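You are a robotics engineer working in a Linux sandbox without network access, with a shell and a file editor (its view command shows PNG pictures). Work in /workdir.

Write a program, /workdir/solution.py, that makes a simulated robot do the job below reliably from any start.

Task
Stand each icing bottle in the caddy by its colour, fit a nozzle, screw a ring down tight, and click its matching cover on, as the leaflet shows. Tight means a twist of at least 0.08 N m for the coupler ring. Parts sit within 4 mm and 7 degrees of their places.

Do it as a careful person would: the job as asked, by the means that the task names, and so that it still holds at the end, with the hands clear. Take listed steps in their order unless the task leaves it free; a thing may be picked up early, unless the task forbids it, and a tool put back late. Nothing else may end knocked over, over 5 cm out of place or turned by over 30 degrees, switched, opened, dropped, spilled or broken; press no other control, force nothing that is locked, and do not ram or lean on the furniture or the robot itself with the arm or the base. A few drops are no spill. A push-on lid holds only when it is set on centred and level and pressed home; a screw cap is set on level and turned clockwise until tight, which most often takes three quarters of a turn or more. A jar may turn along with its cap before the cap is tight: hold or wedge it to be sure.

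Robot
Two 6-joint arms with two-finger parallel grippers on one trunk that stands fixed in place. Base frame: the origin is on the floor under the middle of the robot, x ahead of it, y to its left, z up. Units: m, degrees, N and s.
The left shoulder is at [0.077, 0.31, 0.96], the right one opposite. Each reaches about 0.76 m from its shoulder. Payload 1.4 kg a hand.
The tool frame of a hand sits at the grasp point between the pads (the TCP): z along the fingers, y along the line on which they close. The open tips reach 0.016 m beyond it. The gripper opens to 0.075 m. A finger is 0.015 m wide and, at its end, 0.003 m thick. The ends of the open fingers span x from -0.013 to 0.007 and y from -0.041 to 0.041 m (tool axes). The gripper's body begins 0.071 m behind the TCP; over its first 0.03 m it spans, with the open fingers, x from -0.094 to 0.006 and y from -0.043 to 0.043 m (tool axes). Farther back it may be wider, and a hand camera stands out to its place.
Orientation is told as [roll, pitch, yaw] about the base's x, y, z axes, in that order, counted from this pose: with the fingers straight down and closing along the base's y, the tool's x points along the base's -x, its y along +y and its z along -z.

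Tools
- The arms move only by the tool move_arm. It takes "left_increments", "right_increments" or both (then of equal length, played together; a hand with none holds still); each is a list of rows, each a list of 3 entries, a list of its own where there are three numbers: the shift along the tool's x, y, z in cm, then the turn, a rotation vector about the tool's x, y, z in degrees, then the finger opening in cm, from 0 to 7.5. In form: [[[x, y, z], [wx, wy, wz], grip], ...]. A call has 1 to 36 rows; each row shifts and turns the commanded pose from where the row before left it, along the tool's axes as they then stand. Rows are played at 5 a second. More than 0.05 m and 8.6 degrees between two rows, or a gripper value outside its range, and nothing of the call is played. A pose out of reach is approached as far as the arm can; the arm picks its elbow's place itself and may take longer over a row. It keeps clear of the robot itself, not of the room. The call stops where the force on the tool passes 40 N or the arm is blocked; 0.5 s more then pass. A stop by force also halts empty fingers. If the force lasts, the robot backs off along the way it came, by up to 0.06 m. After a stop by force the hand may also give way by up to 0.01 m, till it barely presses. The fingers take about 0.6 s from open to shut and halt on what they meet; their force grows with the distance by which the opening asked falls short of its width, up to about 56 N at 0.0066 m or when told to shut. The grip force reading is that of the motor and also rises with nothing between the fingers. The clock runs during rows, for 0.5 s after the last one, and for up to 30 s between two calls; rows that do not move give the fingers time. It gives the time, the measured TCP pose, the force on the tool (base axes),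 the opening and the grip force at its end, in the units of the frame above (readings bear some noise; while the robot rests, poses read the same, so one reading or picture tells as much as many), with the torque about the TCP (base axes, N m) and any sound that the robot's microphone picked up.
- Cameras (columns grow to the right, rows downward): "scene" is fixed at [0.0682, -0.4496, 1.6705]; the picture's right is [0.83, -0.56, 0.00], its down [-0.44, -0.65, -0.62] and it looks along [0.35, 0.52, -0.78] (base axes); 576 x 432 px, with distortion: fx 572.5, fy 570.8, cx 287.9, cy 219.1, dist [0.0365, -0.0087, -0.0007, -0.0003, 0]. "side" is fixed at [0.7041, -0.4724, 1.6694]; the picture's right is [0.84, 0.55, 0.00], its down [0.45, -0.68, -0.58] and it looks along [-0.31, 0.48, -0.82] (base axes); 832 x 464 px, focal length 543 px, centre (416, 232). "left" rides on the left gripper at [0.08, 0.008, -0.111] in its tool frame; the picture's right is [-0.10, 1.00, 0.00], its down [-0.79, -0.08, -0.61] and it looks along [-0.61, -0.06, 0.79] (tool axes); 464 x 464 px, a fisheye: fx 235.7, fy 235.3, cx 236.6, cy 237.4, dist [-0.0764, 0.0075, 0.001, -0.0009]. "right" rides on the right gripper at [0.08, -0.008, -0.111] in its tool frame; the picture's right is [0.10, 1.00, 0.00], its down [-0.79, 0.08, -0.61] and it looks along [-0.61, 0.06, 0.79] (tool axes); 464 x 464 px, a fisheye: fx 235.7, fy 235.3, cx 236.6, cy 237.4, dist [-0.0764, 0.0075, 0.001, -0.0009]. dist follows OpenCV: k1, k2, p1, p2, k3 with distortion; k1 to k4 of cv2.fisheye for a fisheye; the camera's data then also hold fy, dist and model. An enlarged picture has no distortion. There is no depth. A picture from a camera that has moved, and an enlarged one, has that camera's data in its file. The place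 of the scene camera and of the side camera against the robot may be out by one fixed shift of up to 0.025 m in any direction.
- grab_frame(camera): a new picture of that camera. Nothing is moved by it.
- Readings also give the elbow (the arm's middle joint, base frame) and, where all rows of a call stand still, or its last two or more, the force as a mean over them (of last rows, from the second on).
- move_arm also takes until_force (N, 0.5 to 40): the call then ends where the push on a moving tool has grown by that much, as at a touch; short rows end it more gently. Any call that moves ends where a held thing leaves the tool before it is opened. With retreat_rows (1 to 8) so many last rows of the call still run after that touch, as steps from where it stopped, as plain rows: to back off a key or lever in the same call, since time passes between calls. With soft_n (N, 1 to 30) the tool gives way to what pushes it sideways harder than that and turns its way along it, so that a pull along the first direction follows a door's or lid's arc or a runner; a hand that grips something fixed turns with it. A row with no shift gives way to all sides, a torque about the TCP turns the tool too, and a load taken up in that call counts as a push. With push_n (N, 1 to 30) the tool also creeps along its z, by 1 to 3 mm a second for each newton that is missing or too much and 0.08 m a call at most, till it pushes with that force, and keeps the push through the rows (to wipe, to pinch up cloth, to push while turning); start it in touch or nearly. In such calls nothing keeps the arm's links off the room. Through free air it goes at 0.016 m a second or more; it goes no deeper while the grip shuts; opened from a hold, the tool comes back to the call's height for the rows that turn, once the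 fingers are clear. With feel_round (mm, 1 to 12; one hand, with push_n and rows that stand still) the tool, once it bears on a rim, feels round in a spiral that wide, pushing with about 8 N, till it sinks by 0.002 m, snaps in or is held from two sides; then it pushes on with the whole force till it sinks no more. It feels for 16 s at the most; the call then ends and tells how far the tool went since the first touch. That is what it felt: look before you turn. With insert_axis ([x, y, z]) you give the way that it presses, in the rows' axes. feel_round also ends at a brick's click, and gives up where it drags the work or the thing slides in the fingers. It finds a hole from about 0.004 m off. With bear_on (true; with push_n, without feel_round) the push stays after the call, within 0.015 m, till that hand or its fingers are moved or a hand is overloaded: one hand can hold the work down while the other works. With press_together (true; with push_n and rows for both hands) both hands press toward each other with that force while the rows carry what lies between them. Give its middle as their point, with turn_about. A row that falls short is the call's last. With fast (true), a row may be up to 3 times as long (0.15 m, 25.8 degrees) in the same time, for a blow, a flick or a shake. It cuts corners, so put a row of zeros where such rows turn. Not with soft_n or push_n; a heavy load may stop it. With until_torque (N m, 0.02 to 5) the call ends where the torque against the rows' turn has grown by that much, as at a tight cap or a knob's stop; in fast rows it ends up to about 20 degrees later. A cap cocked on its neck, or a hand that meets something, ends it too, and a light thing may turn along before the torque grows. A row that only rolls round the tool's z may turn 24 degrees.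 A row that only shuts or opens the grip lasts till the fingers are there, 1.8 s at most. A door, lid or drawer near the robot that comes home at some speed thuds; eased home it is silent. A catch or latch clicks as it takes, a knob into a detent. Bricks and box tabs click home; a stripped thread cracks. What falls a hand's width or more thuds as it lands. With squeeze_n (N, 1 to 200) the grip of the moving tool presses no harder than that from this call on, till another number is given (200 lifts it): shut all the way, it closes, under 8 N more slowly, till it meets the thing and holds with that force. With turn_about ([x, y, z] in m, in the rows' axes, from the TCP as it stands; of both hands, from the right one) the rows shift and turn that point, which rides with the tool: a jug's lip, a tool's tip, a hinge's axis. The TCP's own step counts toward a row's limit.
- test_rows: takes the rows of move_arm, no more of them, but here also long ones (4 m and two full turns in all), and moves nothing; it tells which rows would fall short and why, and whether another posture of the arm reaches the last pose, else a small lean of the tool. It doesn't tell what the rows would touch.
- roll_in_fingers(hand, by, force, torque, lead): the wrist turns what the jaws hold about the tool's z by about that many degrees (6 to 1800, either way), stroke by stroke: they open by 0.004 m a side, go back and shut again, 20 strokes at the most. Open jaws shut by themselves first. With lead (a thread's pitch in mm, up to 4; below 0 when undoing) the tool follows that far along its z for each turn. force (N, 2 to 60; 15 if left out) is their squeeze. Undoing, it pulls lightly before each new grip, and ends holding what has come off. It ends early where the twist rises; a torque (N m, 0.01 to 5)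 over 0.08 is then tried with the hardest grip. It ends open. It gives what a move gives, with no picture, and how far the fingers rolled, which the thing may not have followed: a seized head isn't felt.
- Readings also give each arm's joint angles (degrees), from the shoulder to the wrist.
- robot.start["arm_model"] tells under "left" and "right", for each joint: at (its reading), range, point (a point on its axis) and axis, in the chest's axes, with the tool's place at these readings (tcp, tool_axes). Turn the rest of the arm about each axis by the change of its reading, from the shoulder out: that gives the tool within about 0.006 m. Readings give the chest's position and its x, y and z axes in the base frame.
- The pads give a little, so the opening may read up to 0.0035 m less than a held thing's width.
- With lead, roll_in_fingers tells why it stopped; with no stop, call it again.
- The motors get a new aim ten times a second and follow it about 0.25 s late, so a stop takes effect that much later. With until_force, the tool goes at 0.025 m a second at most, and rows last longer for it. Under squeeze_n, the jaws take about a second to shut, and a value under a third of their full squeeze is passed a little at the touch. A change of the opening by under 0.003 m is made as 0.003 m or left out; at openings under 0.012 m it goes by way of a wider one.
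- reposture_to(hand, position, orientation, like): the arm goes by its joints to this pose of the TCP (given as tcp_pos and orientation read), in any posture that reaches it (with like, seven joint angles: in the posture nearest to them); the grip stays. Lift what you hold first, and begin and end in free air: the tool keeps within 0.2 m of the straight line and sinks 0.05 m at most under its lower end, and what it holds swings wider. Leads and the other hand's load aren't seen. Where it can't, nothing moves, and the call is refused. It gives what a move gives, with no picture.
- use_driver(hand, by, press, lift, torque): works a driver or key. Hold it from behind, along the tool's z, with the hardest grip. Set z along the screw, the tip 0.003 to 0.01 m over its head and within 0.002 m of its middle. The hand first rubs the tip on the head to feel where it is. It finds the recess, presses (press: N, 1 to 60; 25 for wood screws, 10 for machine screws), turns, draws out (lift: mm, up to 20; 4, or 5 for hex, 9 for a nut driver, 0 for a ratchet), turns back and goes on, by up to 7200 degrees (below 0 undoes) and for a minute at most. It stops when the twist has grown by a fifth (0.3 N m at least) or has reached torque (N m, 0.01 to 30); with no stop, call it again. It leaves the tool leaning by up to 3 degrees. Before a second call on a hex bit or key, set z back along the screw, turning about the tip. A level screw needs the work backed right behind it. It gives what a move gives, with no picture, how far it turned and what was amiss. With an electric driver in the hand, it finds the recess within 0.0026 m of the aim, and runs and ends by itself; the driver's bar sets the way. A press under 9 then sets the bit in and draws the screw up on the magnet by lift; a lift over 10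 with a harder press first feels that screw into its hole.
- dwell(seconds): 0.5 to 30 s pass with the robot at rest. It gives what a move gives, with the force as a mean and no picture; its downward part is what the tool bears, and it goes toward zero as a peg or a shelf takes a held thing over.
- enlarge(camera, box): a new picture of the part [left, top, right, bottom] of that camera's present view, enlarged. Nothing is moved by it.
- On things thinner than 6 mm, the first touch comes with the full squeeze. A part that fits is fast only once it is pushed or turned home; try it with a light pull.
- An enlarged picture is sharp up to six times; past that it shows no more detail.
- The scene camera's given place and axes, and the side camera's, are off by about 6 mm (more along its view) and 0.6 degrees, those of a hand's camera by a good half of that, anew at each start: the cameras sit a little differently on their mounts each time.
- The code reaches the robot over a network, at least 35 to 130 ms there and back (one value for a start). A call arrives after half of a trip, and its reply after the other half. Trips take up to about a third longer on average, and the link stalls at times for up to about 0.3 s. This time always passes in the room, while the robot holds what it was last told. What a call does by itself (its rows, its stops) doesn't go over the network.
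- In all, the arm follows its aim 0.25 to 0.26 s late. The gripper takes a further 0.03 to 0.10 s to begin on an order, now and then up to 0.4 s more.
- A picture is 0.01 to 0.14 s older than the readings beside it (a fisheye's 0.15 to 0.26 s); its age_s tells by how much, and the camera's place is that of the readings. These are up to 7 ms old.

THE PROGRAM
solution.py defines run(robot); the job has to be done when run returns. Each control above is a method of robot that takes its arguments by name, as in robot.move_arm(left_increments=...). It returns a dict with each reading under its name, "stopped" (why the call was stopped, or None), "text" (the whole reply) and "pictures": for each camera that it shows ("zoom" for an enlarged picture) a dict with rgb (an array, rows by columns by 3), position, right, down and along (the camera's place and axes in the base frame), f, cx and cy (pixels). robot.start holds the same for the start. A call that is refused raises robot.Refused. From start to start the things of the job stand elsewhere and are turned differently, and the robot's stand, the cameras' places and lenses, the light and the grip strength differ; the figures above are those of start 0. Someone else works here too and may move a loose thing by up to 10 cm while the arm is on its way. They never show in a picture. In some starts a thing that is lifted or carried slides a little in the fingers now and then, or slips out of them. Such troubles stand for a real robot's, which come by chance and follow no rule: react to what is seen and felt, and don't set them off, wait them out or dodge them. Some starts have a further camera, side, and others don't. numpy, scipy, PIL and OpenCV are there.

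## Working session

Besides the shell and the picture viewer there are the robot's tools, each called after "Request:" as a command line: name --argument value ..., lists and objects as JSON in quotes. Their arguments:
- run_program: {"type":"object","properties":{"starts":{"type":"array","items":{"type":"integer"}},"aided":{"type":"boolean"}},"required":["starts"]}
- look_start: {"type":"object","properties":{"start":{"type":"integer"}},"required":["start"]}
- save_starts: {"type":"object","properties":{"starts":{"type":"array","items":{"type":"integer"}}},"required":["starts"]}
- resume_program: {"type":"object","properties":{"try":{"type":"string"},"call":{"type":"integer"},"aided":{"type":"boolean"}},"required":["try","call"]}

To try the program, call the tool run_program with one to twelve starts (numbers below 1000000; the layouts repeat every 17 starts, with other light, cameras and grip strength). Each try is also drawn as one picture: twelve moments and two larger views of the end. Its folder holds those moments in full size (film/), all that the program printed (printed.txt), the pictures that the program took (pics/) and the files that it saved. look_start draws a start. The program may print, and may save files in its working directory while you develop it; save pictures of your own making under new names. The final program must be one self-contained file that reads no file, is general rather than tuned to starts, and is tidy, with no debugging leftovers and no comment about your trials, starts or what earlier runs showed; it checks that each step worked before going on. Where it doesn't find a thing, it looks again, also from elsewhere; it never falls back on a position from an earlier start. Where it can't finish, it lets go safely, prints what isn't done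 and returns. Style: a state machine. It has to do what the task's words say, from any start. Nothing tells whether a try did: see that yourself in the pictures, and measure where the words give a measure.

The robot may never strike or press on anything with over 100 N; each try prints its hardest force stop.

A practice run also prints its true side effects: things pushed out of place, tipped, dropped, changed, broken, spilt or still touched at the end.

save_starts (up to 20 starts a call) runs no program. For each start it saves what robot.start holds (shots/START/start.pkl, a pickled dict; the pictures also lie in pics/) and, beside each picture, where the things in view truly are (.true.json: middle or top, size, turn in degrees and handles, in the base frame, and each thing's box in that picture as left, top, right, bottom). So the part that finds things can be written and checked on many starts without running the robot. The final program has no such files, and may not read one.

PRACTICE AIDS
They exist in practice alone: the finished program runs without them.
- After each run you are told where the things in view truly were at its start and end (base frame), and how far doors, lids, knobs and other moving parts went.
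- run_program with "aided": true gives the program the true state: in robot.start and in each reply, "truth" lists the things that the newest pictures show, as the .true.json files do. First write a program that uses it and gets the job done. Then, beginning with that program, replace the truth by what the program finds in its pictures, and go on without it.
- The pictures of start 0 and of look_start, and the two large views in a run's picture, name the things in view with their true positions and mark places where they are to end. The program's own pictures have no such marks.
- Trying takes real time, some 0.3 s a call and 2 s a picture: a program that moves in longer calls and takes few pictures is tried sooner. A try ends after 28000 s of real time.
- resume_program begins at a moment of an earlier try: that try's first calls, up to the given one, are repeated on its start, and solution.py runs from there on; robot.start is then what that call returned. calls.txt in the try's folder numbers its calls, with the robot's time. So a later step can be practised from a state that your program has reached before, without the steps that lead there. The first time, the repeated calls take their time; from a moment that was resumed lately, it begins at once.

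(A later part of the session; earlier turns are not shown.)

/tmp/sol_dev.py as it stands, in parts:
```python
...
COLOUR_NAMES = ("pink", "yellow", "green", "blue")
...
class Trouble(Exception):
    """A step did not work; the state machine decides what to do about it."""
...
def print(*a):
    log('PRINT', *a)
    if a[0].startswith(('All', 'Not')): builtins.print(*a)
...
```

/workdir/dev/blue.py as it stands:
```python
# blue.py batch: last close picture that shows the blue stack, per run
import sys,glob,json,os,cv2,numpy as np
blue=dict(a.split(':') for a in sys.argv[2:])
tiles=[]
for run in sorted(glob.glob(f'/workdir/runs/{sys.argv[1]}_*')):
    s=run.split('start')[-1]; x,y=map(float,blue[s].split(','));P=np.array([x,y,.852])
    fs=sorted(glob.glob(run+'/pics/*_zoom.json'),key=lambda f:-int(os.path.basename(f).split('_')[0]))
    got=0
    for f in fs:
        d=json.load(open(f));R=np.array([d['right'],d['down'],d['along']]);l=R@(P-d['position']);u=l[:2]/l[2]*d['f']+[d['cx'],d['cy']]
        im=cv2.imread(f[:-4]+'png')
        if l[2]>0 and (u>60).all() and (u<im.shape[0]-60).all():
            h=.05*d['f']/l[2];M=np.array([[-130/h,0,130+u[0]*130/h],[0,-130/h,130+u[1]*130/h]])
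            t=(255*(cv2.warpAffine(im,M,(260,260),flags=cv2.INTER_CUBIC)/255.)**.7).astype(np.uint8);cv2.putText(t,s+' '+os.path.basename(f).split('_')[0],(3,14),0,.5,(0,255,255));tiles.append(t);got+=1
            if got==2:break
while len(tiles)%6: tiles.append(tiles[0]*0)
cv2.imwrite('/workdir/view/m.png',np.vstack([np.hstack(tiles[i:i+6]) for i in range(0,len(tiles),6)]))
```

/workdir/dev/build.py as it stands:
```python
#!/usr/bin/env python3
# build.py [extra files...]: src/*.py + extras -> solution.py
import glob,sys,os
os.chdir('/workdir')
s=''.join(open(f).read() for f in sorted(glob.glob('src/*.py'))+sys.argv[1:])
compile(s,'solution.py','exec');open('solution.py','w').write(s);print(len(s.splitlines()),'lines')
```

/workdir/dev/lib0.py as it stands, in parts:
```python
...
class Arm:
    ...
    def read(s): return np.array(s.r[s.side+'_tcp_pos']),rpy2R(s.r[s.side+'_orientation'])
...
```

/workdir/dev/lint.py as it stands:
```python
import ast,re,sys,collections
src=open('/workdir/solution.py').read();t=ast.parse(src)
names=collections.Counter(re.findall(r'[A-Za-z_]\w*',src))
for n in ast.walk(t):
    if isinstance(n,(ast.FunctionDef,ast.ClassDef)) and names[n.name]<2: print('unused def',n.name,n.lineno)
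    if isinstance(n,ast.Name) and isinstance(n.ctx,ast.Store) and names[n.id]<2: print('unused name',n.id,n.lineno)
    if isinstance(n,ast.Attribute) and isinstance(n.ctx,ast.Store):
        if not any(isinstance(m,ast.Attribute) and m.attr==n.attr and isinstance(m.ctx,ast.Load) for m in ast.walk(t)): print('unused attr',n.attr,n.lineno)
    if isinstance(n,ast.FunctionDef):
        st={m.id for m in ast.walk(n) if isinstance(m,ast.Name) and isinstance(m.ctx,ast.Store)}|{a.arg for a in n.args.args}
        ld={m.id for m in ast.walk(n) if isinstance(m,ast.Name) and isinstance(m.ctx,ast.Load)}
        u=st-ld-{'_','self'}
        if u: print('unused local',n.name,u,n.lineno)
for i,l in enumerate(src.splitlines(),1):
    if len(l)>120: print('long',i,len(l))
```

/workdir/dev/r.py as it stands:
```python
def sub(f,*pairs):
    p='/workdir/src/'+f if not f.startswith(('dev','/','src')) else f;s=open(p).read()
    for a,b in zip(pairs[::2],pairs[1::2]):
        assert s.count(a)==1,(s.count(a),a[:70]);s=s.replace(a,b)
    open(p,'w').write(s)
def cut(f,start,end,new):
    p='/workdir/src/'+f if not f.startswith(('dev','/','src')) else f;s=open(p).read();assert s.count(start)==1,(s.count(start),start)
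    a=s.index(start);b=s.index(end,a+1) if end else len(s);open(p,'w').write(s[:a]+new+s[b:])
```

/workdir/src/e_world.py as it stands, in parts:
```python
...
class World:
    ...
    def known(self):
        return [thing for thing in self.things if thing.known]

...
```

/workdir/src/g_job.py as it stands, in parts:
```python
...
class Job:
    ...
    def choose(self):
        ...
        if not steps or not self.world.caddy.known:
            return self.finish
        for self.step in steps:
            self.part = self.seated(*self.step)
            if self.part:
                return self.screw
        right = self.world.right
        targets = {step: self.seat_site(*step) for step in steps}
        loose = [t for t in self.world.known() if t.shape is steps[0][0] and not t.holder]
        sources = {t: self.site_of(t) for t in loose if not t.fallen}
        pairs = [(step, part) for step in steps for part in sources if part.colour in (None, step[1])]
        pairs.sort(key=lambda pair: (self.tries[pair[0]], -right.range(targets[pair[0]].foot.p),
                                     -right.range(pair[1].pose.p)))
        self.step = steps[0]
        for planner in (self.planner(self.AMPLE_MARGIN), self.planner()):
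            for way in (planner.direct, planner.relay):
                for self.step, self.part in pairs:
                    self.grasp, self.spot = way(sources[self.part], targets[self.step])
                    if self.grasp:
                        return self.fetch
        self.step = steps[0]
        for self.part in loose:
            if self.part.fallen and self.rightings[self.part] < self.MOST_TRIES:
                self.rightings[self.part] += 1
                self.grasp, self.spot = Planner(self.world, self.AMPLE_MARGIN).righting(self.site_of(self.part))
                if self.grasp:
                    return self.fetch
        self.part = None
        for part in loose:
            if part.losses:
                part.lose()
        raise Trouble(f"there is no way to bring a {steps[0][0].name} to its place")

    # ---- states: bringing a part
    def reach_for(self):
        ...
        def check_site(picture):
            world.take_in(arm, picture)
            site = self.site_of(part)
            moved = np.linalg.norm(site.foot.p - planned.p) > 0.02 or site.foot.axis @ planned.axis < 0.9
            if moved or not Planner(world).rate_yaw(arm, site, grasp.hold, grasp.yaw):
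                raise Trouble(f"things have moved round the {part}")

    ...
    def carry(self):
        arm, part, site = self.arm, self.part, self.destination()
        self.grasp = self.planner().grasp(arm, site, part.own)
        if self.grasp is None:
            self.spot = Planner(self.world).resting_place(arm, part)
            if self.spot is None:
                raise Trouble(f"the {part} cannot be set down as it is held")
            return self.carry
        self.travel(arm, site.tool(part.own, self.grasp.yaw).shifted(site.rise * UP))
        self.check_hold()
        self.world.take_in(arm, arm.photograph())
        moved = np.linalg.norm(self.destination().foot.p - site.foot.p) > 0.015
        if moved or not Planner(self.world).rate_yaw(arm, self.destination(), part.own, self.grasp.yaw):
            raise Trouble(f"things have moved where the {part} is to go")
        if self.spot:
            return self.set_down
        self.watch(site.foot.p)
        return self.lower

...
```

View /workdir/view/m.png

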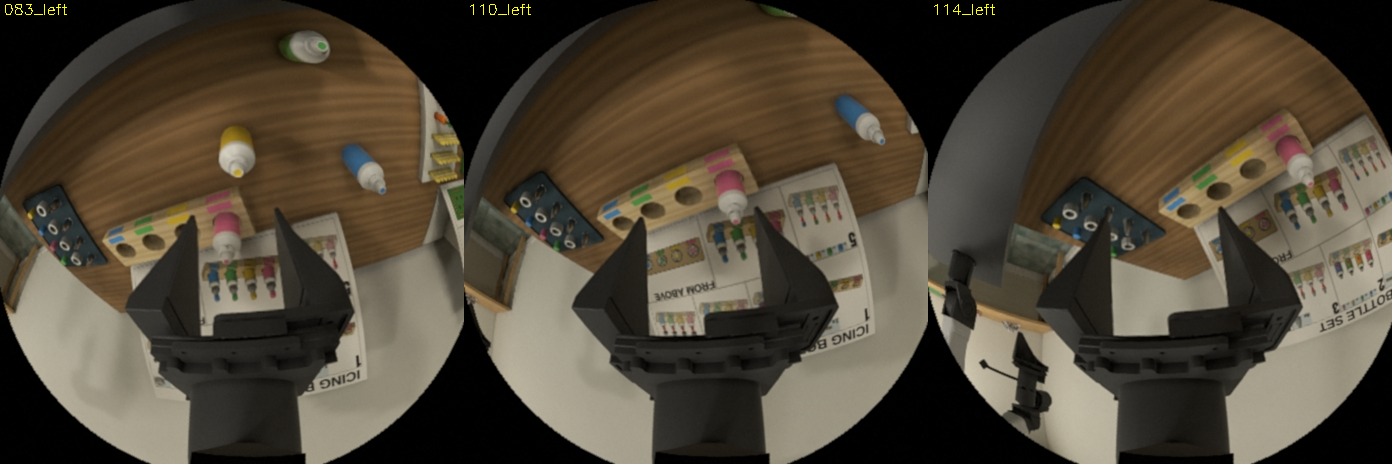

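```bash
cd /workdir && python3 dev/blue.py 034 300:0.51,0.005 301:0.464,-0.019 302:0.416,-0.148 303:0.508,-0.069 304:0.507,-0.059 305:0.439,0.137 306:0.544,0.196 307:0.418,-0.009 308:0.553,0.014 309:0.506,-0.033 310:0.523,-0.107 311:0.519,0.061
```

```text
(no output)
```

View /workdir/view/m.png

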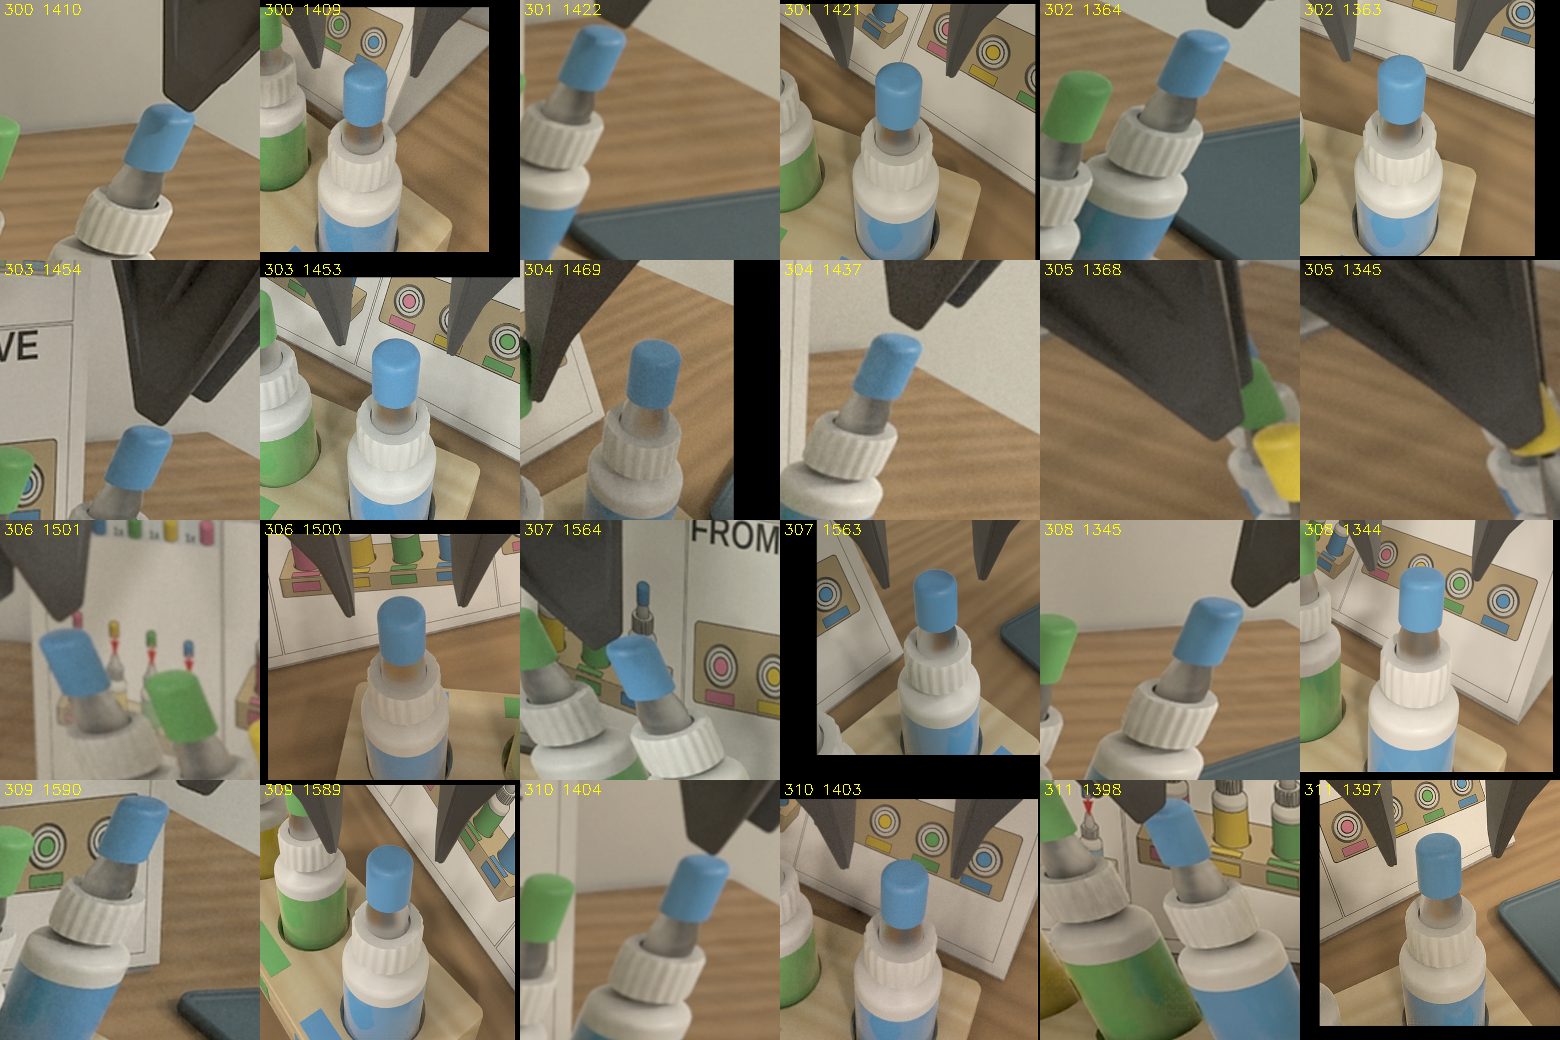

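```bash
cd /workdir && python3 - <<'EOF'
import sys; sys.path.insert(0,'dev')
from r import *
sub('g_job.py','''        self.part = None
        for part in loose:
            if part.losses:''','''        self.part = None
        if not loose:
            self.tries[self.step] = self.MOST_TRIES
            raise Trouble(f"no {steps[0][0].name} is found for the {COLOUR_NAMES[steps[0][1]]} stack")
        for part in loose:
            if part.losses:''',
'''        loose = [t for t in self.world.known() if t.shape is steps[0][0] and not t.holder]
''','''        loose = [t for t in self.world.known() if t.shape is steps[0][0] and not t.holder
                 and t.colour in [None] + [colour for _, colour in steps]]
''',
'f"things have moved round the {part}"','f"the planned grasp no longer suits the {part}"',
'f"things have moved where the {part} is to go"','f"the planned way no longer suits the {part}\'s place"')
import cv2,glob
f=sorted(glob.glob('runs/034_start305/film/*'));print(f[-3:])
im=cv2.imread([x for x in f if x.endswith(('png','jpg'))][-1]);print(im.shape)
cv2.imwrite('view/m.png',cv2.resize(im,None,fx=2,fy=2,interpolation=cv2.INTER_CUBIC))
EOF
sed -n '/    def choose/,/# ---- states: bringing/p' src/g_job.py
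```

```text
['runs/034_start305/film/09_1164s.png', 'runs/034_start305/film/10_1437s.png', 'runs/034_start305/film/11_1692s.png']
(400, 640, 3)
    def choose(self):
        self.step = self.part = self.spot = None
        if self.troubles >= self.MOST_TROUBLES:
            return self.finish
        if self.sought():
            return self.search
        steps = sorted(self.open_steps(), key=self.tries.__getitem__)
        if not steps or not self.world.caddy.known:
            return self.finish
        for self.step in steps:
            self.part = self.seated(*self.step)
            if self.part:
                return self.screw
        right = self.world.right
        targets = {step: self.seat_site(*step) for step in steps}
        loose = [t for t in self.world.known() if t.shape is steps[0][0] and not t.holder
                 and t.colour in [None] + [colour for _, colour in steps]]
        sources = {t: self.site_of(t) for t in loose if not t.fallen}
        pairs = [(step, part) for step in steps for part in sources if part.colour in (None, step[1])]
        pairs.sort(key=lambda pair: (self.tries[pair[0]], -right.range(targets[pair[0]].foot.p),
                                     -right.range(pair[1].pose.p)))
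        self.step = steps[0]
        for planner in (self.planner(self.AMPLE_MARGIN), self.planner()):
            for way in (planner.direct, planner.relay):
                for self.step, self.part in pairs:
                    self.grasp, self.spot = way(sources[self.part], targets[self.step])
                    if self.grasp:
                        return self.fetch
        self.step = steps[0]
        for self.part in loose:
            if self.part.fallen and self.rightings[self.part] < self.MOST_TRIES:
                self.rightings[self.part] += 1
                self.grasp, self.spot = Planner(self.world, self.AMPLE_MARGIN).righting(self.site_of(self.part))
                if self.grasp:
                    return self.fetch
        self.part = None
        if not loose:
            self.tries[self.step] = self.MOST_TRIES
            raise Trouble(f"no {steps[0][0].name} is found for the {COLOUR_NAMES[steps[0][1]]} stack")
        for part in loose:
            if part.losses:
                part.lose()
        raise Trouble(f"there is no way to bring a {steps[0][0].name} to its place")

    # ---- states: bringing a part
```

View /workdir/view/m.png

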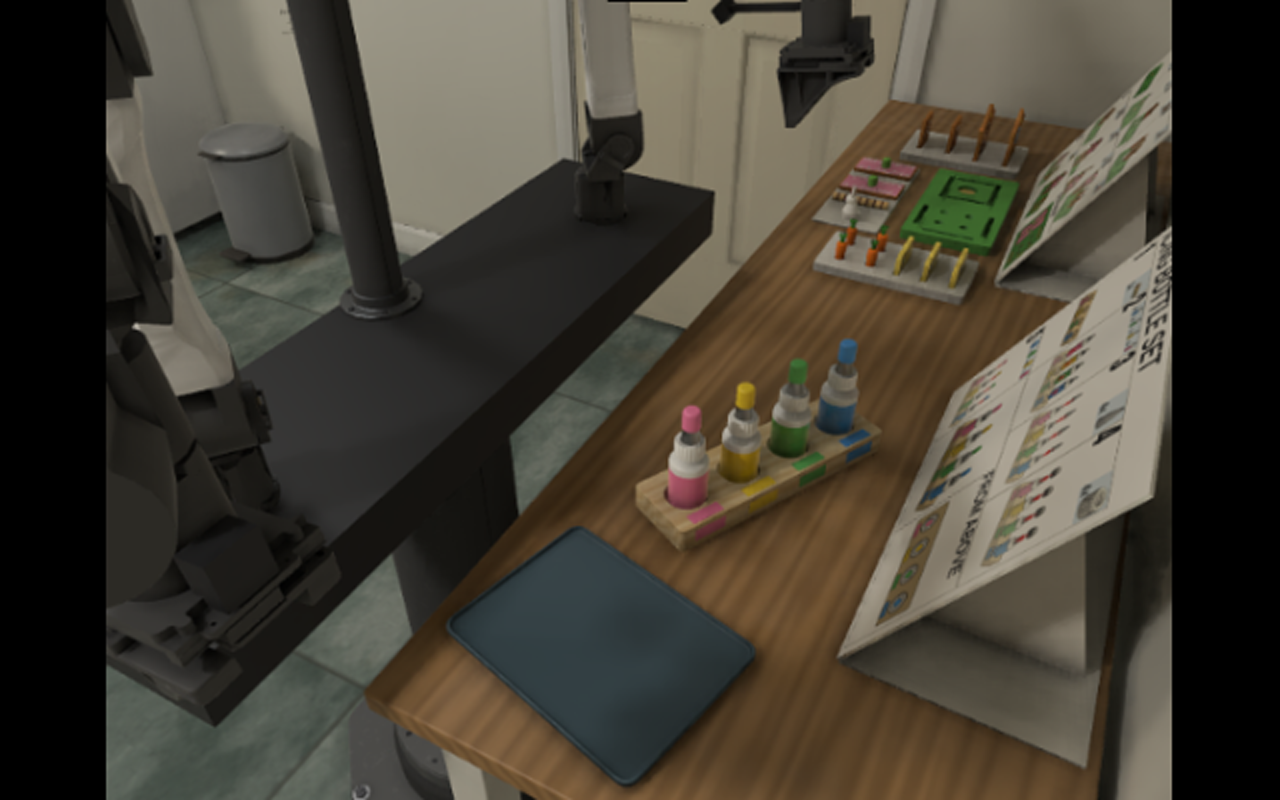

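```bash
cd /workdir && python3 dev/build.py && python3 dev/lint.py && python3 -c "import ast;ast.parse(open('solution.py').read())" && awk 'length>120' solution.py | wc -l && cp solution.py keep/final_v3.py && rm -rf keep/src_v3 && cp -r src keep/src_v3; diff keep/final_v2.py keep/final_v3.py
```

```text
2244 lines
unused def __matmul__ 88
unused local edges {'eye'} 433
unused local edges {'eye'} 460
unused local edges {'eye'} 488
unused def __str__ 830
0
1896c1896,1897
<         loose = [t for t in self.world.known() if t.shape is steps[0][0] and not t.holder]
---
>         loose = [t for t in self.world.known() if t.shape is steps[0][0] and not t.holder
>                  and t.colour in [None] + [colour for _, colour in steps]]
1915a1917,1919
>         if not loose:
>             self.tries[self.step] = self.MOST_TRIES
>             raise Trouble(f"no {steps[0][0].name} is found for the {COLOUR_NAMES[steps[0][1]]} stack")
1934c1938
<                 raise Trouble(f"things have moved round the {part}")
---
>                 raise Trouble(f"the planned grasp no longer suits the {part}")
1985c1989
<             raise Trouble(f"things have moved where the {part} is to go")
---
>             raise Trouble(f"the planned way no longer suits the {part}'s place")
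```

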